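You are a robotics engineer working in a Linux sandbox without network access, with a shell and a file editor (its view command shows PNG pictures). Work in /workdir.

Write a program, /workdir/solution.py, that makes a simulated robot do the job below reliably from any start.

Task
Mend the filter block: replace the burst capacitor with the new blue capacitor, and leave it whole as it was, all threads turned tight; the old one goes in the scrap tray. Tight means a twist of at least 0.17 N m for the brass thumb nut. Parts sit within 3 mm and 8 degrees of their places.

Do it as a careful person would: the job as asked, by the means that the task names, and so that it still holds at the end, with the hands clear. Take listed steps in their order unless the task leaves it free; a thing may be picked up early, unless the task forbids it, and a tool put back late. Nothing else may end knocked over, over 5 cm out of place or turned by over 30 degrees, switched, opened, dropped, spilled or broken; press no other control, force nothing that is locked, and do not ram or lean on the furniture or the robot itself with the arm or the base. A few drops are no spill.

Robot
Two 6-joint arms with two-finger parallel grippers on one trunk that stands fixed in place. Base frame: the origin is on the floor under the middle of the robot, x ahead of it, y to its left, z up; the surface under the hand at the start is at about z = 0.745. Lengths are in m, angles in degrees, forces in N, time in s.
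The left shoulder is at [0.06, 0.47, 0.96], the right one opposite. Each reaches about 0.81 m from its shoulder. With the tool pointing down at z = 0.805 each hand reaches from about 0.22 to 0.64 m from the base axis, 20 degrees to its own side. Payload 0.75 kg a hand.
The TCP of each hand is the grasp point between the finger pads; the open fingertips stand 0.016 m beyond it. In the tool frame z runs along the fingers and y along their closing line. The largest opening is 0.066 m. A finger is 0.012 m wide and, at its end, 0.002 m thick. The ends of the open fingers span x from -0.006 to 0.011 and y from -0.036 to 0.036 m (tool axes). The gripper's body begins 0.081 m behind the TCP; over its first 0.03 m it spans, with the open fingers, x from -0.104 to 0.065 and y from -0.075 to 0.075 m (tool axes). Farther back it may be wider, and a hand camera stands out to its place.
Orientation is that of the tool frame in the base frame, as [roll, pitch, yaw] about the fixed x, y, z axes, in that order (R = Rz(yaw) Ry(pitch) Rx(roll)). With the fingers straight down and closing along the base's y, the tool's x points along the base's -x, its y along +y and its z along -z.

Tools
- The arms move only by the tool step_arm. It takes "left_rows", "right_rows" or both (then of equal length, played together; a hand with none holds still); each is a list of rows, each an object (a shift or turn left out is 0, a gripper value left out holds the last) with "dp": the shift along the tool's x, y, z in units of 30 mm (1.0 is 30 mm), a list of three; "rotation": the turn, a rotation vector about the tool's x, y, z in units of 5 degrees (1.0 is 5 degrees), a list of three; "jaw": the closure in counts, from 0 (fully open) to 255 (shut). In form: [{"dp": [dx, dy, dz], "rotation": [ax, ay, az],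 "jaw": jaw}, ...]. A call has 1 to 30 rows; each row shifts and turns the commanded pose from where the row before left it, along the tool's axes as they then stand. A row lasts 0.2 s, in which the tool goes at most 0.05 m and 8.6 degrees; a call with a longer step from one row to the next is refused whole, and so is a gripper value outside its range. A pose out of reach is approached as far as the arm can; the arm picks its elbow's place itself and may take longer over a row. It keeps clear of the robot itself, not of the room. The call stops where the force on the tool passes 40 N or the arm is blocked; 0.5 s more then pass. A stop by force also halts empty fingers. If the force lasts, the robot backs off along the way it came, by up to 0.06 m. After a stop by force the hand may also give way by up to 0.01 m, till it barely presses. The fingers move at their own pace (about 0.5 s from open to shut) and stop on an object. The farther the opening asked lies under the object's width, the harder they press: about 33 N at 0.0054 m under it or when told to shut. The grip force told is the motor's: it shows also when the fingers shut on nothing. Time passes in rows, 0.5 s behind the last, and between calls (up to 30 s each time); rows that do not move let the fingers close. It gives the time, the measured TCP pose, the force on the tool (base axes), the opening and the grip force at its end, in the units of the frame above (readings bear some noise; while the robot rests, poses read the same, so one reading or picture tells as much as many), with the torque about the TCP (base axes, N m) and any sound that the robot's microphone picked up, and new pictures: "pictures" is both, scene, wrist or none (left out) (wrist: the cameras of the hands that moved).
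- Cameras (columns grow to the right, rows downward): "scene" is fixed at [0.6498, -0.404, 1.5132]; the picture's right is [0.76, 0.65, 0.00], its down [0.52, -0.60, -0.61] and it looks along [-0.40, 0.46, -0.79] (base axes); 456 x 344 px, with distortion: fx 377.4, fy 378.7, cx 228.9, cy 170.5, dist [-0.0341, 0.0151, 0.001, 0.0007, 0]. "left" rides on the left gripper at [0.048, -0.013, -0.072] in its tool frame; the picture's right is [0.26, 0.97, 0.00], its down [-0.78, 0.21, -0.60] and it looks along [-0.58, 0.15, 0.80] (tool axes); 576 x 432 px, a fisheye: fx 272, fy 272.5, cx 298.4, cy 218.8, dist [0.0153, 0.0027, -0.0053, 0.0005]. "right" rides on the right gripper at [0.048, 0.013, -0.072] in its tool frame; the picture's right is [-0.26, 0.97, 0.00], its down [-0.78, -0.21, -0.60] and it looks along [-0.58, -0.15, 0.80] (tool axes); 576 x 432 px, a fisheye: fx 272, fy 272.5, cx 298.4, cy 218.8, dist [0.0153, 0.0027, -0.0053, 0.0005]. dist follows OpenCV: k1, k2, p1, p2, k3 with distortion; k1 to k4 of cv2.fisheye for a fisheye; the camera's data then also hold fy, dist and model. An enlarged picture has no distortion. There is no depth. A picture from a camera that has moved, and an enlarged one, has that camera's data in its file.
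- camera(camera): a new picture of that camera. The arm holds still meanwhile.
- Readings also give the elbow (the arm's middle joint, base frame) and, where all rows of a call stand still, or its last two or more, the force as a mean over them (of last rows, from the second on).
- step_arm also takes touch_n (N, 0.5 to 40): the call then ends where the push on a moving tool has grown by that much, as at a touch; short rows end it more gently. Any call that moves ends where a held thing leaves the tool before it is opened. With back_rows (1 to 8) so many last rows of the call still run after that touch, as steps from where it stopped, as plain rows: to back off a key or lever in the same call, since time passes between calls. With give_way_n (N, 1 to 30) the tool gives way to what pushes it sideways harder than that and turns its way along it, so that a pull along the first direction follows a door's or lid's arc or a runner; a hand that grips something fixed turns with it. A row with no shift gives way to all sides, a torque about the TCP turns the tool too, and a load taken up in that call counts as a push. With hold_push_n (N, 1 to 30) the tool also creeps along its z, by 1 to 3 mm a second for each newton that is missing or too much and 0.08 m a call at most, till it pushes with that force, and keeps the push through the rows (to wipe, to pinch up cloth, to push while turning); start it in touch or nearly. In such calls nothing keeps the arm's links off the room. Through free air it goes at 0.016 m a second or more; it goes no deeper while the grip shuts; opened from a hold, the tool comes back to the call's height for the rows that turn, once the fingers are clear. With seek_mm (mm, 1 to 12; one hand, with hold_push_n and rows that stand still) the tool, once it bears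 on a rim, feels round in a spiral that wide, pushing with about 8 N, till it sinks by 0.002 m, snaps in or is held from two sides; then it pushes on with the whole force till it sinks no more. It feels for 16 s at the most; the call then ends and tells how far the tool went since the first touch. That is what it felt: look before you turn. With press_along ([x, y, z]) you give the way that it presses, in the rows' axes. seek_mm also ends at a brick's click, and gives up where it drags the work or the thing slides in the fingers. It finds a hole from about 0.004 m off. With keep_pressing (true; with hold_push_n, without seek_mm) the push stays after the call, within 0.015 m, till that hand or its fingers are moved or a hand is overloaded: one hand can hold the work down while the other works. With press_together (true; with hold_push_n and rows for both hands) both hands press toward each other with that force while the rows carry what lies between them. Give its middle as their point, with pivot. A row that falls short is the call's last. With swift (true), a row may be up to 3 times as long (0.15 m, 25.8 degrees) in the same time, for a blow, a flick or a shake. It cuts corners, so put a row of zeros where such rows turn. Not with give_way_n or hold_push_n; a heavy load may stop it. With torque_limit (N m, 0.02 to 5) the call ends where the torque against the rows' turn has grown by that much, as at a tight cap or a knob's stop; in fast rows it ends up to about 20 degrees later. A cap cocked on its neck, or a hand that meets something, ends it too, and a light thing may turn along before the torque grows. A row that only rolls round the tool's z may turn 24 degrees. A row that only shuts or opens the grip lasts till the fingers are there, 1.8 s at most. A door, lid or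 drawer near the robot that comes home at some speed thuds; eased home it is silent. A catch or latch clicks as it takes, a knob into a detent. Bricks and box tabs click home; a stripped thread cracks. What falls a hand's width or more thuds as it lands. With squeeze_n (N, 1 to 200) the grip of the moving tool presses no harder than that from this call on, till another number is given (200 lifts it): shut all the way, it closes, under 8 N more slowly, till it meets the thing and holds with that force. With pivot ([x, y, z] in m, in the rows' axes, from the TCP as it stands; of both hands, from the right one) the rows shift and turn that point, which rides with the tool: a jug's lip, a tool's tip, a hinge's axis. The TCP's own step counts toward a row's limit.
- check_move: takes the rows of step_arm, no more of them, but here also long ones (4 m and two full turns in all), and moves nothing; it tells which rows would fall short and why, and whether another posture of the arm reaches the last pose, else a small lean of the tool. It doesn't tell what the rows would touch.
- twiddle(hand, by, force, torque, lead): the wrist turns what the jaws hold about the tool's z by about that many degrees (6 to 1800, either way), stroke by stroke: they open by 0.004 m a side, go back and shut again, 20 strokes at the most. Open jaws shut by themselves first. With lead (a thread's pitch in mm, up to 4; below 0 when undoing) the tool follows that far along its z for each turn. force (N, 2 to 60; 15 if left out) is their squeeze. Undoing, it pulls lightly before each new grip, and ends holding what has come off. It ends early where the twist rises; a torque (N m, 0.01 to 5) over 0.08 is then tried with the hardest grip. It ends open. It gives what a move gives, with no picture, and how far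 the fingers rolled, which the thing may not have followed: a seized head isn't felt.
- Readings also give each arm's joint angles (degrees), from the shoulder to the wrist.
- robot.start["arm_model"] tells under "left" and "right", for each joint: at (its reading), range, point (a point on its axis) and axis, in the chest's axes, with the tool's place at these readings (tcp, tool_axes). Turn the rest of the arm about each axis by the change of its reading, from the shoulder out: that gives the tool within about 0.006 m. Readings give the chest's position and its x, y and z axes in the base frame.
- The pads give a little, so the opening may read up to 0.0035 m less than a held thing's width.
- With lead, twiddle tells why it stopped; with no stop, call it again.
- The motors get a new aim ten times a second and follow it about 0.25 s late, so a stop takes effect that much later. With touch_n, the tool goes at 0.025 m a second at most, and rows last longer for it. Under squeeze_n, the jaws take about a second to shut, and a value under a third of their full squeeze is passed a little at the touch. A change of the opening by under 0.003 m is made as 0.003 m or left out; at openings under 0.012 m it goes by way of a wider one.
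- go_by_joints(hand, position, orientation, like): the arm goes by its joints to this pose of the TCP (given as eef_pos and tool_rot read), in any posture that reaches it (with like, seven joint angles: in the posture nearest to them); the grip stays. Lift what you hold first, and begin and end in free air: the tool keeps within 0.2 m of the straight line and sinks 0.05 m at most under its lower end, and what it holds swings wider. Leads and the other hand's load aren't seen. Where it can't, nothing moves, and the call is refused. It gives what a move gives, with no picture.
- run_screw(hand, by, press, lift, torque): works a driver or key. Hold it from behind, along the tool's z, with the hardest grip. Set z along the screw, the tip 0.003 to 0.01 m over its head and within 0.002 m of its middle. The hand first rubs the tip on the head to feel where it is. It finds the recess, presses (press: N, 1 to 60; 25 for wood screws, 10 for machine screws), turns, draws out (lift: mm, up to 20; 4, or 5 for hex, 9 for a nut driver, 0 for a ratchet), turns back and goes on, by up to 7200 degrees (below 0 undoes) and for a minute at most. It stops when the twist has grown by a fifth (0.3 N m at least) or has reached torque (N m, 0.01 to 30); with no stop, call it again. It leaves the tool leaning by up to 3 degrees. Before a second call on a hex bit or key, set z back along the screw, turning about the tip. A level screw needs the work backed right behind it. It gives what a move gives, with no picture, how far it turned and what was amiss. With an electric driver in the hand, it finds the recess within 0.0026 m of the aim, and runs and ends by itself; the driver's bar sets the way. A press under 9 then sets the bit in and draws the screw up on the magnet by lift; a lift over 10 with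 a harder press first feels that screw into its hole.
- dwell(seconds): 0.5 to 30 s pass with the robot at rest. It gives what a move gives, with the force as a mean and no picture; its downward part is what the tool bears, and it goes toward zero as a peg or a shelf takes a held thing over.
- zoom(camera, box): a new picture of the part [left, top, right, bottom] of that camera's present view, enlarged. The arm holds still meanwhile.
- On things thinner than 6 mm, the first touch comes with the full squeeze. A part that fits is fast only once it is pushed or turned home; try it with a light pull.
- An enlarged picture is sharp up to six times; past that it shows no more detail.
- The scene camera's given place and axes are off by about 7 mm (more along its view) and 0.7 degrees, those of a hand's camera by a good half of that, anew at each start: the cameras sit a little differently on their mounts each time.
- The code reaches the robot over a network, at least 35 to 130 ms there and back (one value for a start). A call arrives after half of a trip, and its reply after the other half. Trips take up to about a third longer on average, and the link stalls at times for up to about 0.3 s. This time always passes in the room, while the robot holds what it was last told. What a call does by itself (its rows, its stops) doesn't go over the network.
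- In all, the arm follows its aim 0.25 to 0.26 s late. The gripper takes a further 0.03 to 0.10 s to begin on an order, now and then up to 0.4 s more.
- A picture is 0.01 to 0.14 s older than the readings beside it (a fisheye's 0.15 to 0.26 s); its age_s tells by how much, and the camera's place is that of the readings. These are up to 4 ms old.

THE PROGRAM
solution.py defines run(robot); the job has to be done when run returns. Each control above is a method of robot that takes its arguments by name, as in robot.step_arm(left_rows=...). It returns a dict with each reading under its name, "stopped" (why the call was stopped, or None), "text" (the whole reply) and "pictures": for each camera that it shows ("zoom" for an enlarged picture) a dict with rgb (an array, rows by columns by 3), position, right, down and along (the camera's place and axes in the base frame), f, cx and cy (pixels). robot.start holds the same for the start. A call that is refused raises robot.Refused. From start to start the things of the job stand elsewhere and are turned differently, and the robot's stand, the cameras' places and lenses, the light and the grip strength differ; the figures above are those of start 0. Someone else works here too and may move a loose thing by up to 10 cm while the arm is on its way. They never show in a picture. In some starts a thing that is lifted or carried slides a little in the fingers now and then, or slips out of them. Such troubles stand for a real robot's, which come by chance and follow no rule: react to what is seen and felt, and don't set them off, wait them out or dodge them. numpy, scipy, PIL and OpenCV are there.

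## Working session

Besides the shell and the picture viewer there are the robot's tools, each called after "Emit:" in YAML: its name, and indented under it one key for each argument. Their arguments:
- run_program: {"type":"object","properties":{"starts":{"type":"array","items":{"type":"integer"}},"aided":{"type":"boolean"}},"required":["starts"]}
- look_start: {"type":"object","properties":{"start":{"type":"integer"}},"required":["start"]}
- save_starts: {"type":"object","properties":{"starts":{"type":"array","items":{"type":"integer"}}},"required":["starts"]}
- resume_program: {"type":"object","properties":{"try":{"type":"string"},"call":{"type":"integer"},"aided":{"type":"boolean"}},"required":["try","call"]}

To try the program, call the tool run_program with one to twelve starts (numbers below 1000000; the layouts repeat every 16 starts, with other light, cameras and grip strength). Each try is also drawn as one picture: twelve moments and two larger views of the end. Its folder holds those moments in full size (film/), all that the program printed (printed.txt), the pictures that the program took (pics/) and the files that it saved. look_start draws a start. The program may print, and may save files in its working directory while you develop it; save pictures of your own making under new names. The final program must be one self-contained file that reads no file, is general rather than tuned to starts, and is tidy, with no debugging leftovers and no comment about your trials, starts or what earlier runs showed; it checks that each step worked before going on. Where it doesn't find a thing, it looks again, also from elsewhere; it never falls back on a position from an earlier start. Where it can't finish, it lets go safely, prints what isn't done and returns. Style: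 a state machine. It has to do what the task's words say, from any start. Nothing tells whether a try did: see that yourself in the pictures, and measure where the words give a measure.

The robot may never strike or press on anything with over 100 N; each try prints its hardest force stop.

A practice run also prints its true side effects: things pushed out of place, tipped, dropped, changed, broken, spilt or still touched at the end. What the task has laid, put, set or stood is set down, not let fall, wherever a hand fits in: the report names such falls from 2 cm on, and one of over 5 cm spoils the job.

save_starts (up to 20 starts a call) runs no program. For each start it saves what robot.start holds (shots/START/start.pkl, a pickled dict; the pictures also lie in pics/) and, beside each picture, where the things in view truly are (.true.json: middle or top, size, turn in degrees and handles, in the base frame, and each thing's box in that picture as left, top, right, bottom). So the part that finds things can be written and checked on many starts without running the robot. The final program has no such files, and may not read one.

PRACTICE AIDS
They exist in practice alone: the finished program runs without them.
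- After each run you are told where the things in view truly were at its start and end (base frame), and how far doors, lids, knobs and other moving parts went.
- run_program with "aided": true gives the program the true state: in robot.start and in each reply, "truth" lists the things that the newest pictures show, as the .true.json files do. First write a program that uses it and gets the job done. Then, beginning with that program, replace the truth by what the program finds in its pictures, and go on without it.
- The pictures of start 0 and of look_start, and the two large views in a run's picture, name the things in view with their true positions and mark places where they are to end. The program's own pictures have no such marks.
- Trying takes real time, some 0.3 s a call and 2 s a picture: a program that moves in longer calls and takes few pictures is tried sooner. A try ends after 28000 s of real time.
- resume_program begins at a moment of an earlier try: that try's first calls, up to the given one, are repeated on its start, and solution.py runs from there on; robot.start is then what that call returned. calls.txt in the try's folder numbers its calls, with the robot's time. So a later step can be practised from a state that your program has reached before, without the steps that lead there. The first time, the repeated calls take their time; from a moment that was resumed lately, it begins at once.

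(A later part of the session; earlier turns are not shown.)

```bash
cd /workdir; cat src/50_bench.py
```

```text
# ---------------------------------------------------------------- finding and handling parts

SAFE_Z = 52.0                   # the TCP travels at this height, or higher with the cover
AREA = (-200, 220, -380, 380)   # where loose parts are looked for
VIEWS = [downward((x, y, 130)) for x in (-30, 70) for y in (0, -115, 115, -230, 230)]


class Bench:
    """What is known of the things on the board, and the ways of handling them."""

    def __init__(self, robot):
        self.link = Link(robot)
        self.arms = [Arm(self.link, 'left'), Arm(self.link, 'right')]
        self.nuts = [Nut('left nut', shift(y=STUD_Y)), Nut('right nut', shift(y=-STUD_Y))]
        self.cover = Cover('cover', SAME)
        self.fitted = [Capacitor('capacitor', None, shift(0, y, SLOT_Z)) for y in SLOTS]
        self.new = Capacitor('new capacitor', 'blue')
        self.tray = Tray('scrap tray')
        self.parts = [*self.nuts, self.cover, *self.fitted, self.new, self.tray]
        self.bad_spots = []

    def solids(self, but=None):
        return [solid.moved(part.place) for part in self.parts if part is not but and part.pose is not None
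                for solid in part.solids]

    def load(self, arm):
        return next((part for part in self.parts if part.arm is arm), None)

    # seeing

    def landmarks(self):
        """The model of the block, with the capacitors that are known to be in its clips."""
        solids, cover = self.solids() + STUDS, self.cover.pose if self.cover.seated else None
        fitted = [(part.pose, self.model(part, part.pose)) for part in (*self.fitted, self.new)
                  if part.seated and part.colour == 'blue' and cover is None]

        def edges(eye):
            found = block_edges(eye, solids, cover)
            for at, model in fitted:
                more = model(apply(inv(at), eye))
                found = found + more[(abs(more.points[:, 0]) < 13) | (more.points[:, 2] > 6)].moved(at)
            return found
        return edges

    def model(self, part, at):
        """The edges of a part at about this pose, less those behind other parts."""
        solids = [solid.moved(inv(at)) for solid in self.solids(part)]
        return lambda eye: part.edges(eye).unhidden(eye, solids)

    def look(self, arm, needed=False):
        """Take a picture and, if the block is in it, put the arm's readings right by it."""
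        picture, known = arm.picture(), bool(arm.sightings)
        for slack in [(4, 4, 3, 0.6, 0.6, 1)] * known + [(15, 15, 10, 4, 4, 4)] * (needed or not known):
            fit = search(picture, self.landmarks(), SAME, slack, 2.5 * slack[0], pivot=picture.tool[:3, 3])
            picture.spread = fit.spread[:3].max() if fit.share > 0.6 else math.inf
            if picture.spread < 4:
                arm.correct(picture, fit.pose)
                return picture
        if needed:
            raise Trouble(f'the {arm.name} camera cannot make out the block')
        return picture

    def support(self, part, at):
        """The height of what a part would lie on at this pose."""
        return max(solid.top_at(at[:3, 3]) for solid in (*GROUND, *FIXTURES, *self.solids(part)))

    def recognise(self, part, picture):
        """Note where a part that lies about is, if it is in the picture."""
        slack = (6, 6, min(1 + picture.spread, 4), 1, 1, 10)
        best = None if part.pose is None else search(picture, self.model(part, part.pose), part.pose, slack, 6)
        for surface in (BOARD_Z, PLATE_Z, TABLE_Z, 0.0):
            if best is not None and best.share > 0.7:
                break
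            height = surface + part.rest + part.patch_z
            for score, guess in likely_poses(picture, part.patches, AREA, height, part.yaws):
                taken = any(type(other) is type(part) and other is not part and other.pose is not None
                            and distance(other.place, guess) < 20 for other in self.parts)
                if score > 0.12 and not taken and abs(self.support(part, guess) - surface) < 7:
                    for twist in part.twists:
                        at = guess @ shift(z=-part.patch_z) @ spin(twist)
                        fit = search(picture, self.model(part, at), at, slack, 10)
                        best = fit if best is None or fit.share > best.share + 0.05 else best
        if best is None or best.share < 0.58:
            return False
        part.lay(best.pose)
        return True

    def find(self, part):
        """Look for a part from one place after another, the likeliest first."""
        near = SAME if part.pose is None else part.pose
        for view in sorted(VIEWS, key=lambda view: distance(view @ shift(-10), near)):
            arm = min(self.arms, key=lambda arm: arm.span(view))
            if self.load(arm) is None and arm.span(view) < EASY_SPAN + 80:
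                self.travel(arm, arm.eased(view), OPEN)
                if self.recognise(part, self.look(arm)):
                    return
        raise Trouble(f'the {part.name} is nowhere to be seen')

    def regard(self, part):
        """See how a part sits in the fingers."""
        arm, held = part.arm, part.held
        self.check_grip(part)
        edges = part.edges(apply(inv(held), arm.mount[:3, 3]))
        picture = arm.picture(apply(part.place, edges.points[norm(edges.points, axis=1) < 45] * 1.2))
        fit = search(picture, lambda eye: part.edges(apply(inv(held), eye)).moved(held), picture.tool,
                     (4, 0.7, 3, 1, 5, 1), 6, 0.55, pivot=part.pinch[1], reaches=(30, 18, 10, 5, 4))
        if fit.share > 0.35:
            part.held = inv(picture.tool) @ fit.pose @ held
        return fit.share > 0.35

    # choosing

    def strain(self, arm, tool, part, gap, solids):
        """How awkward a tool pose is; infinite if it cannot be had."""
        span, roll = max(arm.span(tool), arm.span(shift(z=part.lift) @ tool)), abs(arm.roll_joint(tool))
        if span > MAX_SPAN or roll > MAX_ROLL:
            return math.inf
        points = apply(tool, hand_points(gap))
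        room = min(solid.clearance(points).min() for solid in solids)
        return lean(tool) / 4 + max(0.0, span - 580) / 4 + roll / 100 + max(0.0, 4 - room) ** 2

    def best_goal(self, arm, part, held, goals):
        """The least strain with which a part, held so, gets to one of the goals, and that goal."""
        solids, best = [*GROUND, *FIXTURES, *self.solids(part)], (math.inf, None)
        for goal in sorted(goals, key=lambda goal: lean(goal @ inv(held))):
            tool = goal @ inv(held)
            if lean(tool) / 4 >= best[0]:
                break
            best = min(best, (self.strain(arm, tool, part, part.opening, solids), goal), key=lambda pair: pair[0])
        return best

    def plan(self, part, goals):
        """The arm and the tool pose with which to take a part to one of the goals, with its pose in
        the tool; None if no arm can."""
        solids, grips = [*GROUND, *FIXTURES, *self.solids(part)], part.grips()
        options = [(self.strain(arm, at @ grip, part, part.opening, solids), arm, at, k)
                   for arm in self.arms for at in part.alike(part.pose) for k, grip in enumerate(grips)]
        least, best, onward = 60.0, None, {}
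        for strain, arm, at, k in sorted(options, key=lambda option: option[0]):
            if strain >= least:
                break
            if (arm, k) not in onward:
                onward[arm, k] = self.best_goal(arm, part, inv(grips[k]), goals)[0]
            if strain + onward[arm, k] < least:
                least, best = strain + onward[arm, k], (arm, at @ grips[k], inv(grips[k]))
        return best

    def free_spots(self, part, arms, kept=()):
        """Goals at the best free place on the board that these arms can reach."""
        solids, body = [*FIXTURES, *self.solids(part), *self.bad_spots, *kept], part.solids[0]
        foot = np.vstack([*level_grid(-1, 1, -1, 1, 0, 0.25)]) * body.high + body.low[2] * UP + 4 * UP
        places = np.vstack([*level_grid(*BOARD, BOARD_Z + part.rest, 5)])
        costs = norm(places[:, :2] - part.place[:2, 3], axis=1) / 40
        for arm in arms:
            spans = norm(places + (0, 0, 215) - arm.points[1] - arm.error[:3], axis=1)
            costs = costs + np.maximum(spans - 565, 0) / 3
        options = []
        for yaw in (0, 90, -90):
            points = places[:, None] + apply(spin(yaw), foot)
            room = np.min([solid.clearance(points).min(1) for solid in solids], axis=0)
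            margin = np.minimum(points[..., :2] - BOARD[::2], BOARD[1::2] - points[..., :2]).min((1, 2))
            total = costs + (np.maximum(35 - room, 0) / 9) ** 2 + (np.maximum(12 - margin, 0) / 7) ** 2 + abs(yaw) / 90
            total[(room < 8) | (margin < part.margin)] = math.inf
            options.append((total.min(), shift(*places[total.argmin()]) @ spin(yaw)))
        cost, spot = min(options, key=lambda option: option[0])
        return part.alike(spot) if cost < 45 else []

    # moving

    def travel(self, arm, target, jaw=None):
        """Take a hand to a pose, over everything on the board and with the other hand out of the way."""
        for other in self.arms:
            if other is not arm and distance(other.pose, other.home) > 40:
                self.cross(other, other.home)
        self.cross(arm, target, jaw)

    def cross(self, arm, target, jaw=None):
        load = self.load(arm)
        height, step = SAFE_Z + 12 * (load is self.cover), 30.0 if load is None else 18.0
        arm.recall(target)
        way = difference(target, arm.pose)
        if norm(way[:2]) > 12 or norm(way[3:]) > 15:
            for end in (arm.pose, target):
                if end[2, 3] < height - 5:
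                    arm.go(arm.eased(shift(z=height - end[2, 3]) @ end), step)
        arm.go(target, step, jaw=jaw, rest=2)
        if load is not None:
            self.check_grip(load)

    def check_grip(self, part):
        if part.arm.gap < part.width - 6:
            part.lay(levelled(shift(z=BOARD_Z + part.rest - part.place[2, 3]) @ part.place))
            raise Trouble(f'the {part.name} is not in the fingers')

    def pick(self, part, goals):
        """Take hold of a part and lift it, so that it can go to one of the goals; False if no arm can."""
        for _ in range(5):
            plan = self.plan(part, goals)
            if plan is None:
                return False
            arm, tool, held = plan
            tool = self.close_in(arm, part, inv(part.pose) @ tool)
            if tool is not None:
                break
        else:
            raise Trouble(f'the {part.name} does not stay in sight')
        self.enclose(arm, part, tool, 20)
        off = (inv(arm.pose) @ tool)[:3, 3]
        self.take(arm, part, 200)
        part.arm, part.held = arm, shift(off[0], 0, off[2]) @ held
        self.lift(part)
        return True

    def close_in(self, arm, part, grip):
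        """Bring the open fingers just over a part.  Gives the tool pose for the grip, or None if the
        part is not quite where it was thought."""
        expected = part.pose
        for height in (48, 24):
            self.travel(arm, arm.eased(part.pose @ grip @ shift(z=-height), MAX_SPAN), part.opening)
            picture = self.look(arm, part.seated)
            if not part.seated and not self.recognise(part, picture):
                self.find(part)
                return None
            miss = difference(part.pose, expected)
            if norm(miss[:3]) > 9 or norm(miss[3:]) > 10:
                return None
        return part.pose @ grip

    def enclose(self, arm, part, tool, height):
        """Bring the open fingers round a part, from this height along their own direction."""
        arm.settle(tool @ shift(z=-height), 1.0, 4.0, 3)
        for _ in range(3):
            left = (inv(arm.pose) @ tool)[2, 3]
            if left < 1.5 or arm.move(tool, 3, touch_n=8, rest=1):
                break
        if (inv(arm.pose) @ tool)[2, 3] > 4:
            raise Trouble(f'the fingers met something beside the {part.name}')
        arm.settle(tool, 1.3, 2.5, 2)

    def take(self, arm, part, force):
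        if not part.width - 3 < arm.grip(0, force) < part.width + 4:
            raise Trouble(f'the fingers did not close on the {part.name}')

    def lift(self, part):
        arm, start = part.arm, part.arm.pose[2, 3]
        for _ in range(3):
            left = start + part.lift - arm.pose[2, 3]
            if left < 3 or arm.rise(left + 4, 2.5):
                break
        if arm.pose[2, 3] < start + part.lift / 2:
            arm.go(arm.pose)
            part.arm = None
            raise Trouble(f'the {part.name} does not come away')
        part.seated = False
        self.check_grip(part)

    def hold(self, part, goals):
        """Get a part into a hand that can take it to one of the goals; gives the best of them."""
        for _ in range(3):
            if part.arm is not None or self.pick(part, goals):
                goal = self.best_goal(part.arm, part, part.held, goals)[1]
                if goal is not None:
                    return goal
            spots = self.free_spots(part, self.arms)
            if part.arm is None and not self.pick(part, spots):
                break
            self.set_down(part, self.best_goal(part.arm, part, part.held, spots)[1])
        raise Trouble(f'neither hand can take the {part.name} where it has to go')

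    def release(self, part):
        arm = part.arm
        arm.grip(part.opening)
        part.lay(levelled(part.place))
        arm.go(arm.eased(arm.pose @ shift(z=-24), MAX_SPAN), 6)

    def set_down(self, part, goal):
        if goal is None:
            raise Trouble(f'there is no place for the {part.name}')
        arm = part.arm
        self.travel(arm, arm.eased(shift(z=26) @ goal @ inv(part.held), MAX_SPAN))
        self.look(arm)
        self.regard(part)
        tool = arm.eased(goal @ inv(part.held), MAX_SPAN)
        arm.settle(arm.eased(shift(z=14) @ tool, MAX_SPAN), 3.0, 6.0, 2)
        for force in (4, 7):
            stopped = arm.sink(arm.pose[2, 3] - tool[2, 3] + 20, touch_n=force)
            self.check_grip(part)
            if stopped and arm.pose[2, 3] - tool[2, 3] < 7:
                return self.release(part)
        self.bad_spots += [solid.moved(goal) for solid in part.solids]
        raise Trouble(f'the {part.name} did not come to rest where it should')

    def line_up(self, part, goal, height, within):
        """Bring a held part to this height over its goal."""
        arm, above = part.arm, shift(z=height) @ goal
        self.travel(arm, arm.eased(shift(z=8) @ above @ inv(part.held), MAX_SPAN))
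        for _ in range(3):
            self.look(arm)
            if not self.regard(part):
                raise Trouble(f'the {part.name} cannot be made out in the fingers')
            miss = difference(above, part.place)
            if norm(miss[:2]) < 1.3 * within and abs(miss[2]) < 3 and norm(miss[3:]) < 2:
                return
            arm.settle(above @ inv(part.held), within)

    def insert(self, part, goals, height, catch, seek):
        """Lower a part from this height over one of the goals till it is past what it may catch on,
        catch above the goal, feeling for the way where it does.  Gives that goal."""
        goal = self.hold(part, goals)
        arm = part.arm
        for _ in range(3):
            self.line_up(part, goal, height, 0.8)
            arm.sink(height + 16, 1.5, touch_n=4)
            if part.place[2, 3] - goal[2, 3] > catch:
                arm.press(6, seek)
            self.check_grip(part)
            if self.regard(part) and part.place[2, 3] - goal[2, 3] <= catch:
                return goal
            arm.rise(goal[2, 3] + height + 4 - part.place[2, 3], 4)
        raise Trouble(f'the {part.name} does not go into its place')
```

```bash
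cd /workdir; cat src/60_job.py; cat dev/devtail.py
```

```text
# ---------------------------------------------------------------- the job

STROKE = 2 * MAX_ROLL
TIGHT = 0.26                    # N m, with a margin over the 0.17 that is asked for


class Job(Bench):
    """The states of the job.  Each gives the next one, and may be entered again after trouble."""

    def __init__(self, robot):
        super().__init__(robot)
        self.old = self.slot = self.moving = None
        self.scrapped = False

    def find_the_block(self):
        for picture in self.first_pictures():
            block = find_block(picture)
            if block is not None:
                self.link.origin = self.link.origin @ shift(*block[:2, 3]) @ spin(heading(block))
                self.arms = [Arm(self.link, arm.name) for arm in self.arms]
                return self.get_ready
        raise Trouble('the filter block is nowhere to be seen')

    def first_pictures(self):
        yield Picture(self.link.start['pictures']['scene'], self.link.origin)
        self.go_home()
        yield Picture(self.link.call('camera', camera='scene')['pictures']['scene'], self.link.origin)
        for arm, x in itertools.product(self.arms, (330, 430)):
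            self.travel(arm, arm.eased(downward((x, arm.side * 90, 190))))
            yield arm.picture()

    def get_ready(self):
        for arm, part in zip(self.arms, (self.new, self.tray)):
            for x, y, z in ((-30, 170, 110), (-10, 130, 90), (-60, 210, 130)):
                self.travel(arm, arm.eased(downward((x, arm.side * y, z))), OPEN)
                if not arm.calibrated:
                    arm.calibrate()
                picture = self.look(arm)
                if arm.calibrated and arm.sightings:
                    break
            else:
                raise Trouble(f'the {arm.name} camera cannot be set right')
            self.recognise(part, picture)
        for part in (self.tray, self.new):
            if part.pose is None:
                self.find(part)
        return self.undo_nut

    # opening the block

    def nut_grip(self, arm, nut, yaw):
        return arm.eased(nut.home @ shift(z=nut.height) @ spin(yaw) @ nut.grips()[0], MAX_SPAN)

    def reach_round(self, nut, sense):
        """Set the open fingers round a nut on its stud, wound back for a stroke; gives the arm."""
        arm = min(self.arms, key=lambda arm: arm.span(nut.home @ nut.grips()[0]))
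        for height in (30, 16):
            self.travel(arm, arm.eased(shift(z=height) @ self.nut_grip(arm, nut, 0), MAX_SPAN), nut.opening)
            self.look(arm, True)
        arm.roll(arm.roll_left(-sense))
        self.enclose(arm, nut, self.nut_grip(arm, nut, heading(arm.pose) - 180), 14)
        return arm

    def regrip(self, arm, nut, sense, force):
        """Take a fresh hold of a nut, with the wrist wound back for a stroke in this sense."""
        if arm.gap < nut.opening - 5:
            arm.grip(nut.opening)
            arm.settle(self.nut_grip(arm, nut, heading(arm.pose) - 180), 2.0, 2.5, 2)
            if arm.roll(arm.roll_left(-sense), torque_limit=0.3):
                raise Trouble(f'the fingers met something beside the {nut.name}')
            arm.settle(self.nut_grip(arm, nut, heading(arm.pose) - 180), 1.3, 2.5, 2)
        self.take(arm, nut, force)

    def undo_nut(self):
        nut = self.moving = next(nut for nut in self.nuts if nut.seated)
        arm = self.reach_round(nut, -1)
        for _ in range(12):
            self.regrip(arm, nut, -1, 30)
            before = nut.height
            nut.turns, nut.tight = nut.turns + STROKE / 360, False
            if arm.roll(-STROKE, nut.height - before):
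                raise Trouble(f'the {nut.name} does not turn')
            if nut.turns * PITCH > THREAD + 0.5:
                start = arm.pose[2, 3]
                arm.rise(nut.lift, 2, touch_n=6)
                if arm.pose[2, 3] > start + 8:
                    nut.arm, nut.held, nut.seated = arm, inv(nut.grips()[0]), False
                    return self.put_aside
                arm.go(arm.pose)
        raise Trouble(f'the {nut.name} does not come off')

    def put_aside(self):
        part = self.moving
        kept = [solid.moved(spot) for arm in self.arms if part is not self.cover
                for spot in self.free_spots(self.cover, [arm]) for solid in self.cover.solids]
        spots = [spot for arm in ([part.arm] if part.arm else self.arms) for spot in self.free_spots(part, [arm], kept)]
        self.set_down(part, self.hold(part, spots))
        if any(nut.seated for nut in self.nuts):
            return self.undo_nut
        self.moving = self.cover
        return self.put_aside if self.cover.seated else self.inspect

    def inspect(self):
        """Tell the burst capacitor from the sound ones, and which way the red ends point."""
        for x, z in ((15, 55), (30, 70), (0, 80)):
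            view = downward((x, 0, z))
            arm = min(self.arms, key=lambda arm: arm.span(view))
            self.travel(arm, arm.eased(view), OPEN)
            picture = self.look(arm)
            blues = [np.nanmedian(colours(picture, 'blue', level_grid(-12, 12, y - 6, y + 6, SLOT_Z + 10, 1)))
                     for y in SLOTS]
            reds = [[np.nanmedian(colours(picture, 'red', level_grid(x - 1, x + 1, y - 6, y + 6, SLOT_Z + 10, 1)))
                     for x in (-18, 18)] for y in SLOTS]
            order = np.argsort(blues)
            forward = [reds[k][1] - reds[k][0] for k in order[1:]]
            if picture.spread < 2 and blues[order[1]] - blues[order[0]] > 0.2 and forward[0] * forward[1] > 0.04:
                for part in self.fitted:
                    part.colour, part.pose = 'blue', part.home @ spin(180 * (forward[0] < 0))
                self.old = self.fitted[order[0]]
                self.old.name, self.old.colour, self.slot = 'burst capacitor', 'dark', self.old.pose
                return self.scrap_old
        raise Trouble('no burst capacitor can be made out')

    # the exchange

    def tray_goals(self):
        return [self.tray.pose @ shift(x, y, 11 + 19 * math.sin(math.radians(abs(tilt))))
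                @ spin(yaw) @ spin(tilt, Y) @ spin(roll, X)
                for tilt, roll in ((0, 0), (-10, 0), (10, 0), (-20, 0), (20, 0), (-30, 0), (30, 0))
                for x, y in ((0, 0), (-13, -23), (-13, 23), (13, -23), (13, 23)) for yaw in range(0, 360, 30)]

    def scrap_old(self):
        old = self.old
        for _ in range(2):
            goal, expected = self.hold(old, self.tray_goals()), self.tray.pose
            arm = old.arm
            self.travel(arm, arm.eased(shift(z=95) @ goal @ inv(old.held), MAX_SPAN))
            if not self.recognise(self.tray, self.look(arm)):
                self.find(self.tray)
            elif distance(self.tray.pose, expected) < 15:
                break
        self.set_down(old, self.hold(old, self.tray_goals()))
        arm.rise(30)
        floor = apply(self.tray.pose, level_grid(-38, 38, -48, 48, 11, 2))
        red = colours(self.look(arm), 'red', floor)
        if (red < np.nanpercentile(red, 70) - 0.15).sum() < 60:
            raise Trouble('the burst capacitor is not seen in the tray')
        self.scrapped = True
        return self.seat_new

    def seat_new(self):
        new = self.new
        self.link.heard = ''
        goal = self.insert(new, new.alike(self.slot), 21, 11, 3)
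        for force in (15, 24):
            new.arm.press(force)
            if 'snap' in self.link.heard and new.place[2, 3] < goal[2, 3] + 3:
                self.release(new)
                new.seat(self.slot)
                return self.seat_cover
        raise Trouble('the new capacitor does not snap into its clips')

    # closing the block

    def seat_cover(self):
        cover = self.cover
        self.insert(cover, [cover.home], 24, 3, 5)
        arm = cover.arm
        arm.press(4)
        self.release(cover)
        self.travel(arm, arm.eased(shift(z=35) @ arm.pose))
        if not self.recognise(cover, self.look(arm, True)) or norm(cover.pose[:3, 3]) > 3 or lean(cover.pose) > 3:
            raise Trouble('the cover does not sit on the block')
        cover.seat(shift(*cover.pose[:2, 3]) @ spin(heading(cover.pose)))
        return self.seat_nut

    def seat_nut(self):
        nut = self.moving = next(nut for nut in self.nuts if not nut.seated)
        self.insert(nut, nut.alike(nut.home @ shift(z=THREAD)), 13, 2.5, 3)
        self.release(nut)
        nut.seat(nut.home)
        nut.turns = THREAD / PITCH
        return self.tighten_nut

    def tighten_nut(self):
        """Run the nut down with a light grip that slips when it bears, then turn it tight with a hard one."""
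        nut = self.moving
        arm = self.reach_round(nut, 1)
        while nut.turns > -5:
            self.regrip(arm, nut, 1, 15)
            start, drop = arm.joints[5], min(nut.height, PITCH * STROKE / 360)
            bears = arm.roll(STROKE, -drop, torque_limit=0.1)
            nut.turns -= abs(arm.joints[5] - start) / 360
            if bears or nut.turns < -2:
                self.regrip(arm, nut, 1, 200)
                nut.tight = bool(arm.roll(90, 0, 3, torque_limit=TIGHT))
                if nut.tight:
                    arm.grip(nut.opening)
                    arm.rise(30)
                    return None if all(nut.seated for nut in self.nuts) else self.seat_nut
        raise Trouble(f'the {nut.name} does not get tight')

    # trouble and the end

    def go_home(self):
        for arm in self.arms:
            self.cross(arm, arm.home)

    def recover(self):
        """After trouble: note what has left the fingers, and get the hands up into free air."""
        self.link.call('dwell', seconds=1.0)
        for arm in self.arms:
            part = self.load(arm)
            try:
                if part is not None:
                    self.check_grip(part)
            except Trouble:
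                part = None
            if part is None and 8 < arm.gap < 60:
                arm.grip(min(arm.gap + 10, OPEN))
            if arm.pose[2, 3] < SAFE_Z:
                arm.rise(SAFE_Z - arm.pose[2, 3], 5)

    def run(self):
        state, troubles = self.find_the_block, 0
        while state is not None:
            try:
                state, troubles = state(), 0
            except Trouble as trouble:
                print(f'{state.__name__}: {trouble}')
                troubles += 1
                self.recover()
                if troubles > 3:
                    break
        self.go_home()


def run(robot):
    Job(robot).run()

# ================= dev only
import pickle as _pk, time as _tm, sys as _sys, types as _ty, traceback as _tb, builtins as _bi
np.set_printoptions(precision=2, suppress=True, linewidth=200)
LOG = []; FITS = []; PICS = []; BASE = 0; _OUT = open('trace.txt', 'w')
def note(*a): _bi.print(*a, file=_OUT, flush=True)
def print(*a): _bi.print(*a); note('>>', *a)
_call = Link.call
def _logged(self, name, **k):
    o = _call(self, name, **k); LOG.append((name, '', k, o))
    h = 'left' if 'left_rows' in k else 'right' if 'right_rows' in k else None
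    if h and JOB:
        a = [a for a in JOB[0].arms if a.name == h][0]; P = a.pose
        opts = {n: v for n, v in k.items() if 'rows' not in n}
        snd = [l for l in o['text'].split('\n') if any(w in l.lower() for w in ('sound', 'heard', 'click', 'thud', 'crack', 'micro'))]
        note(f"  #{BASE + len(LOG)} t={o['time']:.0f} {h[0]} {_sys._getframe(2).f_code.co_name}/{_who()} n={len(k[h + '_rows'])} {' '.join(f'{n[:5]}={v}' for n, v in opts.items() if n != 'press_along')} p={P[:3,3].round(1)} tilt={np.degrees(P[:2,2]).round(1)} j={a.joints[5]:.0f} sp={a.span(P):.0f} F={o[h+'_ft_force']} tw={a.twist:.2f} gap={a.gap:.1f} {str(o['stopped'] or '')[-60:] if 'hold' in str(opts) else str(o['stopped'] or '')[:17]} {o.get('heard', '')}")
    return o
def _who():
    f = _sys._getframe(2)
    while f and not isinstance(f.f_locals.get('self'), Bench): f = f.f_back
    return f.f_code.co_name if f else ''
Link.call = _logged
JOB = []
_init = Fit.__init__
def _fit(self, picture, *a, **k):
    _init(self, picture, *a, **k)
    self.n = len(LOG) - 1
    if hasattr(self, 'edges'): FITS.append((len(LOG) - 1, _who(), picture.project(apply(inv(picture.camera) @ self.pose, self.edges.points)).astype(np.float32), self.good, self.share, self.spread))
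Fit.__init__ = _fit
def _best():
    c = [f for f in FITS if f[0] == len(LOG) - 1 and f[1] == _sys._getframe(1).f_code.co_name[1:]]
    return f'share {max(f[4] for f in c):.2f} of {len(c)}' if c else 'no fit'
ORG = [None]
def _rel(o):
    for x in o.get('truth', []):
        if x['name'] == 'filter block' and 'centre' in x: ORG[0] = 1000 * np.array(x['centre']) - [28, 0, -25]
    return JOB[0].link.origin[:3, 3] if ORG[0] is None else ORG[0]
def _list(o, words):
    org = _rel(o)
    return ' '.join(f"<{x['name'][:7]} {(1000 * np.array(x['centre']) - org).round().astype(int).tolist()} {x.get('yaw')} {x.get('tilt')}>" for x in o.get('truth', []) if any(w in x['name'] for w in words.split(',')) and 'centre' in x and not ('blue' in x['name'] and abs(abs(1000 * x['centre'][1] - org[1]) - 38) < 2 and abs(x['centre'][2] - .797) < .0015))
def truth(word):
    for n, t, k, o in LOG[::-1]:
        if o.get('pictures'): return _list(o, word)
def _word(p): return {'Nut': 'nut', 'Cover': 'cover', 'Tray': 'tray'}.get(type(p).__name__, 'burst' if 'burst' in p.name else 'blue cap')
_l0 = Bench.look
def _look(self, arm, *a):
    p = _l0(self, arm, *a); PICS.append((len(LOG) - 1, p.camera, p.tool, p.gap)); note(f'    look #{BASE + len(LOG)} {_best()} spread {p.spread:.2f} err {arm.error}'); return p
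Bench.look = _look
_r0 = Bench.recognise
def _recognise(self, part, picture):
    ok = _r0(self, part, picture); note(f'    recognise {part.name} {ok} {_best()}', '' if part.pose is None else f'{part.pose[:3,3]} yaw {heading(part.pose):.0f} lean {lean(part.pose):.1f}', truth(_word(part))); return ok
Bench.recognise = _recognise
_g0 = Bench.regard
def _regard(self, part):
    b = part.held; ok = _g0(self, part); PICS.append((len(LOG) - 1, part.arm.pose @ part.arm.mount, part.arm.pose, part.arm.gap))
    note(f'    regard #{BASE + len(LOG)} {part.name} {ok} {_best()} held {part.held[:3,3]} change {difference(part.held, b)} place {part.place[:3,3]}', truth(_word(part))); return ok
Bench.regard = _regard
def _mod():
    m = _ty.ModuleType(__name__); m.__dict__.update(globals()); _sys.modules[__name__] = m
def snap(name):
    _mod(); job = JOB[0]; link = job.link
    r, link.robot = link.robot, None
    try: _pk.dump(job, open(f'snap_{BASE + len(LOG)}.pkl', 'wb'))
    finally: link.robot = r
    note(f'== {name} at call {BASE + len(LOG)}')
def restore(robot, run, base):
    global BASE
    import glob
    BASE = base; _mod()
    job = _pk.load(open(sorted(glob.glob(f'/workdir/runs/{run}*/snap_{base}.pkl'), key=len)[0], 'rb'))
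    job.link.robot = robot; JOB[:] = [job]
    return job
def dump():
    _pk.dump(LOG, open('log.pkl', 'wb')); _pk.dump(FITS, open('fits.pkl', 'wb')); _pk.dump(PICS, open('pics.pkl', 'wb'))
def _wrap_state(name):
    f = getattr(Job, name)
    def g(self): snap(name); return f(self)
    g.__name__ = name; setattr(Job, name, g)
for _n in ('get_ready undo_nut put_aside inspect scrap_old seat_new seat_cover seat_nut tighten_nut check_all').split():
    if hasattr(Job, _n): _wrap_state(_n)
def run(robot):
    t = _tm.time()
    try:
        JOB[:] = [Job(robot)]; JOB[0].run()
    except Exception:
        note(_tb.format_exc()); raise
    finally:
        dump(); note('real', _tm.time() - t, 'cpu', _tm.process_time())
def tr(word): return _list(JOB[0].link.call('camera', camera='scene'), word)
def resume(robot, run, base, f):
    J = restore(robot, run, base)
    try: f(J)
    except Exception: note(_tb.format_exc())
    finally: dump()
```

```bash
cd /workdir; cat src/10_geometry.py src/40_arm.py
```

```text
"""Replace the burst capacitor of the filter block and close the block again.

Lengths are in mm and angles in degrees, and places are counted from the middle of the closed
cover's top, with x toward the choke.  The motor readings are too coarse for the job, so every fine
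move is steered by fitting edge models of the parts to the pictures of the hand cameras.
"""
import itertools
import math

import cv2
import numpy as np
from scipy.ndimage import gaussian_filter1d, map_coordinates
from scipy.spatial.transform import Rotation

inv = np.linalg.inv
norm = np.linalg.norm
SAME = np.eye(4)
X, Y, UP = np.eye(3)


class Trouble(Exception):
    """A step did not work."""


# ---------------------------------------------------------------- rigid poses and solids

def pose(turn=None, place=(0, 0, 0)):
    m = np.eye(4)
    m[:3, 3] = place
    if turn is not None:
        m[:3, :3] = turn
    return m


def shift(x=0.0, y=0.0, z=0.0):
    return pose(place=(x, y, z))


def rot(vector):
    return Rotation.from_rotvec(vector, degrees=True).as_matrix()


def rotvec(matrix):
    return Rotation.from_matrix(matrix[:3, :3]).as_rotvec(degrees=True)


def spin(angle, axis=UP):
    return pose(rot(angle * axis))


def apply(m, points):
    return np.asarray(points, float) @ m[:3, :3].T + m[:3, 3]


def difference(target, now):
    """The shift and the turn, in the outer frame's axes, that lead from one pose to another."""
    return np.r_[target[:3, 3] - now[:3, 3], rotvec(target[:3, :3] @ now[:3, :3].T)]


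def displaced(m, six):
    return pose(rot(six[3:]) @ m[:3, :3], m[:3, 3] + six[:3])


def distance(a, b):
    """How far apart two poses are, as seen from above."""
    return norm(a[:2, 3] - b[:2, 3])


def from_axes(axes, place):
    u, _, v = np.linalg.svd(np.array(axes, float).T)
    return pose(u @ v, place)


def heading(m):
    return math.degrees(math.atan2(m[1, 0], m[0, 0]))


def lean(m):
    """How far the z axis of a pose is from plumb."""
    return math.degrees(math.acos(min(abs(m[2, 2]), 1.0)))


def levelled(m):
    return shift(*m[:3, 3]) @ spin(heading(m))


def wrap(angle, period=360.0):
    return (angle + period / 2) % period - period / 2


def downward(place, yaw=0.0):
    """A tool pose with the fingers down; at yaw 0 they close along y and the camera is at -x."""
    return pose(rot(yaw * UP) @ np.diag([-1.0, 1.0, -1.0]), place)


class Solid:
    """A box between two corners, with its edges rounded."""

    def __init__(self, low, high, rounding=0.0, frame=SAME):
        self.low, self.high = np.array(low, float), np.array(high, float)
        self.rounding, self.frame, self.inward = rounding, frame, inv(frame)

    def moved(self, m):
        return Solid(self.low, self.high, self.rounding, m @ self.frame)

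    def clearance(self, points):
        p = apply(self.inward, points)
        out = np.maximum(self.low - p, p - self.high) + self.rounding
        return norm(np.maximum(out, 0), axis=-1) + np.minimum(out.max(-1), 0) - self.rounding

    def top_at(self, place):
        """The height of its top, if it lies under or over this place."""
        top = apply(self.frame, (self.low + self.high) / 2)[2] + (self.high[2] - self.low[2]) / 2
        return top if self.clearance([*place[:2], top - self.rounding - 0.5]) < 0 else -math.inf

    def hides(self, points, eye):
        """Which of the points cannot be seen from the eye."""
        p = apply(self.inward, points)
        ray = apply(self.inward, eye) - p
        ray = np.where(abs(ray) < 1e-6, 1e-6, ray)
        a, b = (self.low + self.rounding / 4 - p) / ray, (self.high - self.rounding / 4 - p) / ray
        enter, leave = np.minimum(a, b).max(1), np.maximum(a, b).min(1)
        return (leave > np.maximum(enter, 1.5 / norm(ray, axis=1))) & (enter < 1)


# ---------------------------------------------------------------- the arms

FRICTION = np.array([0.25, 0.72, 0.28, 0.05, 0.13, 0.15])   # how far each joint trails its aim
EASY_SPAN, MAX_SPAN = 588.0, 597.0                          # from the shoulder to the wrist
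MAX_ROLL = 160.0                                            # of the last joint


def closure(gap):
    return int(round(255 * (1 - gap / OPEN)))


class Link:
    """The robot, with its newest readings."""

    def __init__(self, robot):
        self.robot, self.start, self.readings = robot, robot.start, robot.start
        self.origin = shift(z=BLOCK_HEIGHT)
        self.heard = ''

    def call(self, name, **arguments):
        try:
            reply = getattr(self.robot, name)(**arguments)
        except self.robot.Refused as refusal:
            raise Trouble(f'{name} was refused: {refusal}') from None
        if 'left_eef_pos' in reply:
            self.readings = reply
        self.heard += str(reply.get('heard', ''))
        return reply


class Arm:
    """One arm.  Its poses are true ones: the readings, put right by what the camera last saw."""

    def __init__(self, link, name):
        self.link, self.name = link, name
        self.side = 1 if name == 'left' else -1
        model = link.start['arm_model'][name]
        chest = inv(link.origin) @ shift(*1000 * np.array(link.start['chest position']))
        self.used = [0, 1, 3, 4, 5, 6]
        self.zero = np.array(model['at'])[self.used]
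        self.axes = np.array(model['axis'])[self.used] @ chest[:3, :3].T
        self.axes /= norm(self.axes, axis=1)[:, None]
        self.points = apply(chest, 1000 * np.array(model['point'])[self.used])
        self.tool_at_zero = chest @ from_axes(model['tool_axes'], 1000 * np.array(model['tcp']))
        self.wrist = apply(inv(self.tool_at_zero), self.points[4])
        self.roll_sense = np.sign(self.axes[5] @ self.tool_at_zero[:3, 2])
        self.lens = Picture(link.start['pictures'][name], link.origin)
        self.told_mount = inv(self.read_pose(link.start)) @ self.lens.camera
        self.mount = self.told_mount
        self.home = inv(link.origin) @ downward((290, self.side * 390, BLOCK_HEIGHT + 150))
        self.calibrated, self.sightings = False, []
        self.error = np.zeros(6)
        self.lead = np.zeros(6)

    # readings

    def reading(self, key):
        return np.array(self.link.readings[f'{self.name}_{key}'])

    def read_pose(self, readings):
        turn = Rotation.from_euler('xyz', readings[f'{self.name}_tool_rot'], degrees=True).as_matrix()
        return inv(self.link.origin) @ pose(turn, 1000 * np.array(readings[f'{self.name}_eef_pos']))

    @property
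    def pose(self):
        return displaced(self.read_pose(self.link.readings), self.error)

    @property
    def joints(self):
        return self.reading('joint angles')[self.used]

    @property
    def gap(self):
        return 1000 * float(self.reading('finger_gap'))

    @property
    def twist(self):
        """The torque that resists a clockwise turn of the tool, with the wrist's own friction."""
        along = (self.link.origin @ self.read_pose(self.link.readings))[:3, 2]
        return -float(self.reading('wrist_torque') @ along)

    # kinematics

    def forward(self, joints):
        """The tool's pose at these joint angles, and how it changes with each of them."""
        m, axes, points = np.eye(4), [], []
        for axis, point, angle in zip(self.axes, self.points, joints - self.zero):
            axes.append(m[:3, :3] @ axis)
            points.append(apply(m, point))
            turn = rot(axis * angle)
            m = m @ pose(turn, point - turn @ point)
        m = m @ self.tool_at_zero
        return m, np.c_[np.radians(np.cross(axes, m[:3, 3] - np.array(points))), axes].T

    def inverse(self, target, joints):
        for _ in range(25):
            now, slope = self.forward(joints)
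            miss = difference(target, now)
            if norm(miss) < 0.01:
                return joints
            step = np.linalg.solve(slope, miss)
            joints = joints + step / max(1.0, abs(step).max() / 15)
        raise Trouble(f'the {self.name} hand cannot reach its goal')

    def span(self, target):
        return norm(apply(displaced(target, -self.error), self.wrist) - self.points[1])

    def roll_joint(self, target):
        """About the angle of the last joint at a pose with the fingers down."""
        outward = apply(target, self.wrist) - self.points[1]
        bearing = math.degrees(math.atan2(outward[1], outward[0]))
        return self.roll_sense * wrap(bearing - heading(target) + 180)

    def eased(self, target, span=EASY_SPAN):
        """The pose, leant toward the shoulder as far as the arm needs to reach it."""
        axis = np.cross(UP, self.points[1] - target[:3, 3])
        for angle in np.arange(0, 45, 0.5):
            leant = pose(rot(angle * axis / norm(axis)) @ target[:3, :3], target[:3, 3])
            if self.span(leant) <= span:
                return leant
        raise Trouble(f'the {self.name} hand cannot reach its goal')

    # moves

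    def step(self, rows, **options):
        """Play rows; gives the reason if they were stopped."""
        return self.link.call('step_arm', **{f'{self.name}_rows': rows}, **options)['stopped']

    def play(self, path, jaw=None, rest=0, **options):
        """Go through these joint angles, a row each, with each aim led by the joint's friction."""
        start = before = self.joints
        lead, rows = self.lead, []
        aim = self.forward(before + lead)[0]
        for joints in path:
            moves = abs(joints - before) > 0.02
            lead = np.where(moves, np.sign(joints - before) * FRICTION, lead)
            before, new_aim = np.where(moves, joints, before), self.forward(joints + lead)[0]
            step = inv(aim) @ new_aim
            rows.append({'dp': list(step[:3, 3] / 30), 'rotation': list(rotvec(step) / 5)})
            aim = new_aim
        rows += [{'dp': [0, 0, 0]} for _ in range(rest)]
        if jaw is not None:
            rows[0]['jaw'] = closure(jaw)
        for first in range(0, len(rows), 30):
            stopped = self.step(rows[first:first + 30], **options)
            if stopped:
                self.lead = np.zeros(6)
                return stopped
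        moved = self.joints - start
        plain = (abs(moved) > 0.15) & (len(path) <= 2)
        self.lead = np.where(plain, np.sign(moved) * FRICTION, lead)
        return None

    def path(self, target, step):
        """Joint angles along the straight way to a pose."""
        joints = self.joints
        start, way = self.forward(joints)[0], difference(target, self.pose)
        end = rot(way[3:]) @ start[:3, :3]
        axis = np.cross(start[:3, 2], end[:, 2])
        tilt = axis * math.degrees(math.atan2(norm(axis), start[:3, 2] @ end[:, 2])) / (norm(axis) + 1e-12)
        wound = self.roll_sense * (self.roll_joint(target) - joints[5])
        roll = wound + wrap(heading(start[:3, :3].T @ rot(-tilt) @ end) - wound)
        count = math.ceil(max(norm(way[:3]) / step, (abs(roll) + norm(tilt)) / 7.0, 1e-6))
        path = []
        for part in np.arange(1, count + 1) / count:
            turn = rot(part * tilt) @ start[:3, :3] @ rot(part * roll * UP)
            joints = self.inverse(pose(turn, start[:3, 3] + part * way[:3]), joints)
            path.append(joints)
        return path

    def move(self, target, step=30.0, **options):
        """Go straight to a pose; gives the reason if the move was stopped."""
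        return self.play(self.path(target, step), **options)

    def go(self, target, step=30.0, **options):
        """Go straight to a pose through free air."""
        stopped = self.move(target, step, **options)
        if stopped:
            raise Trouble(f'the {self.name} hand was stopped: {stopped}')

    def settle(self, target, within=0.6, height=2.5, tries=5):
        """Creep up on a pose.  The big joints move in jerks, so the wrist does as much as it can."""
        weights = 1 / np.array([within, within, height, 1.3, 1.3, 0.8])
        for _ in range(tries):
            miss = difference(target, self.pose) * weights
            if max(norm(miss[:2]), abs(miss[2]), norm(miss[3:5]), abs(miss[5])) < 1:
                return
            joints = self.joints
            slope = self.forward(joints)[1] * weights[:, None]
            options = []
            for big in ((), (0,), (2,), (1,), (0, 2), (0, 1), (1, 2), (0, 1, 2)):
                free, step = [*big, 3, 4, 5], np.zeros(6)
                step[free] = 0.9 * np.linalg.lstsq(slope[:, free], miss, rcond=None)[0]
                take_up = abs(np.sign(step) * FRICTION - self.lead) * abs(np.sign(step)) * norm(slope[:3], axis=0)
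                options.append((norm(slope @ step - miss) ** 2 + norm(0.08 * take_up) ** 2 + 0.4 * len(big), step))
            step = min(options, key=lambda option: option[0])[1]
            if abs(step).max() > 3:
                self.go(target, 8, rest=1)
            else:
                self.play([joints + step / 2, joints + step], rest=1)

    def sink(self, depth, step=2.0, **options):
        """Go straight down from where the hand is."""
        return self.move(shift(z=-depth) @ self.pose, step, **options)

    def rise(self, height, step=10.0, **options):
        return self.move(self.eased(shift(z=height) @ self.pose, MAX_SPAN), step, **options)

    def press(self, force, seek=None):
        """Push down with a force and ease off again, after feeling round for a hole if seek is given."""
        still, down = [{'dp': [0, 0, 0]}], list(-self.pose[2, :3])
        if seek is None:
            for push in (force, 1):
                self.step(still * 10, hold_push_n=push, press_along=down)
        else:
            self.step(still * 2, hold_push_n=force, press_along=down, seek_mm=seek)
        self.lead = np.zeros(6)

    def roll(self, angle, rise=0.0, step=23.5, **options):
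        """Turn the tool about its own axis, clockwise from behind, while it moves up by rise."""
        count = max(1, math.ceil(abs(angle) / step))
        rows = [{'dp': [0, 0, -rise / 30 / count], 'rotation': [0, 0, angle / count / 5]} for _ in range(count)]
        return self.step(rows, **options)

    def roll_left(self, sense):
        """The roll that takes the last joint to the end of its travel, clockwise for sense 1."""
        return sense * MAX_ROLL - self.roll_sense * self.joints[5]

    def grip(self, gap, force=None):
        options = {} if force is None else {'squeeze_n': force}
        self.step([{'jaw': closure(gap)}], **options)
        return self.gap

    # pictures

    def picture(self, around=None):
        """A picture from the hand's camera, enlarged to these points if they are given."""
        if around is None:
            data = self.link.call('camera', camera=self.name)['pictures'][self.name]
        else:
            at = self.lens.project(apply(inv(self.pose @ self.mount), around))
            size = np.array(self.lens.rgb.shape[1::-1])
            half = np.clip(np.ptp(at, axis=0).max() / 2 + 10, 48, 170)
            middle = ((at.min(0) + at.max(0)) / 2).clip(half, size - half)
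            box = [int(v) for v in (*(middle - half), *(middle + half))]
            data = self.link.call('zoom', camera=self.name, box=box)['pictures']['zoom']
        picture = Picture(data, self.link.origin)
        picture.read_tool = picture.camera @ inv(self.told_mount)
        picture.gap = self.gap
        self.place_camera(picture)
        return picture

    def place_camera(self, picture):
        picture.tool = displaced(picture.read_tool, self.error)
        picture.camera = picture.tool @ self.mount

    def calibrate(self):
        """Find from the open fingertips how the camera sits on the hand."""
        edges = finger_edges(self.gap)
        picture = self.picture(apply(self.pose, edges.points))
        to_camera = inv(picture.tool) @ picture.camera
        frame = pose(to_camera[:3, :3], (4, 0, TIP))
        local = edges.moved(inv(frame))
        fit = search(picture, lambda eye: local, picture.tool @ frame, (6, 6, 6, 0.5, 0.5, 0.5), 9, 0.75,
                     past_fingers=False)
        if fit.share > 0.6:
            self.mount, self.calibrated = frame @ inv(fit.pose) @ picture.camera, True

    def correct(self, picture, block):
        """Put the readings right, given where the block was seen."""
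        self.error = difference(inv(block) @ picture.tool, picture.read_tool)
        self.place_camera(picture)
        self.sightings.insert(0, (picture.tool, picture.spread, self.error))

    def recall(self, target):
        """The readings' error changes with the posture: take up the one that was best seen near a pose."""
        def doubt(sighting):
            return norm(difference(target, sighting[0]) * [1, 1, 1, 0.6, 0.6, 0.6]) + 50 * sighting[1]
        if self.sightings:
            self.error = min(self.sightings, key=doubt)[2]
```

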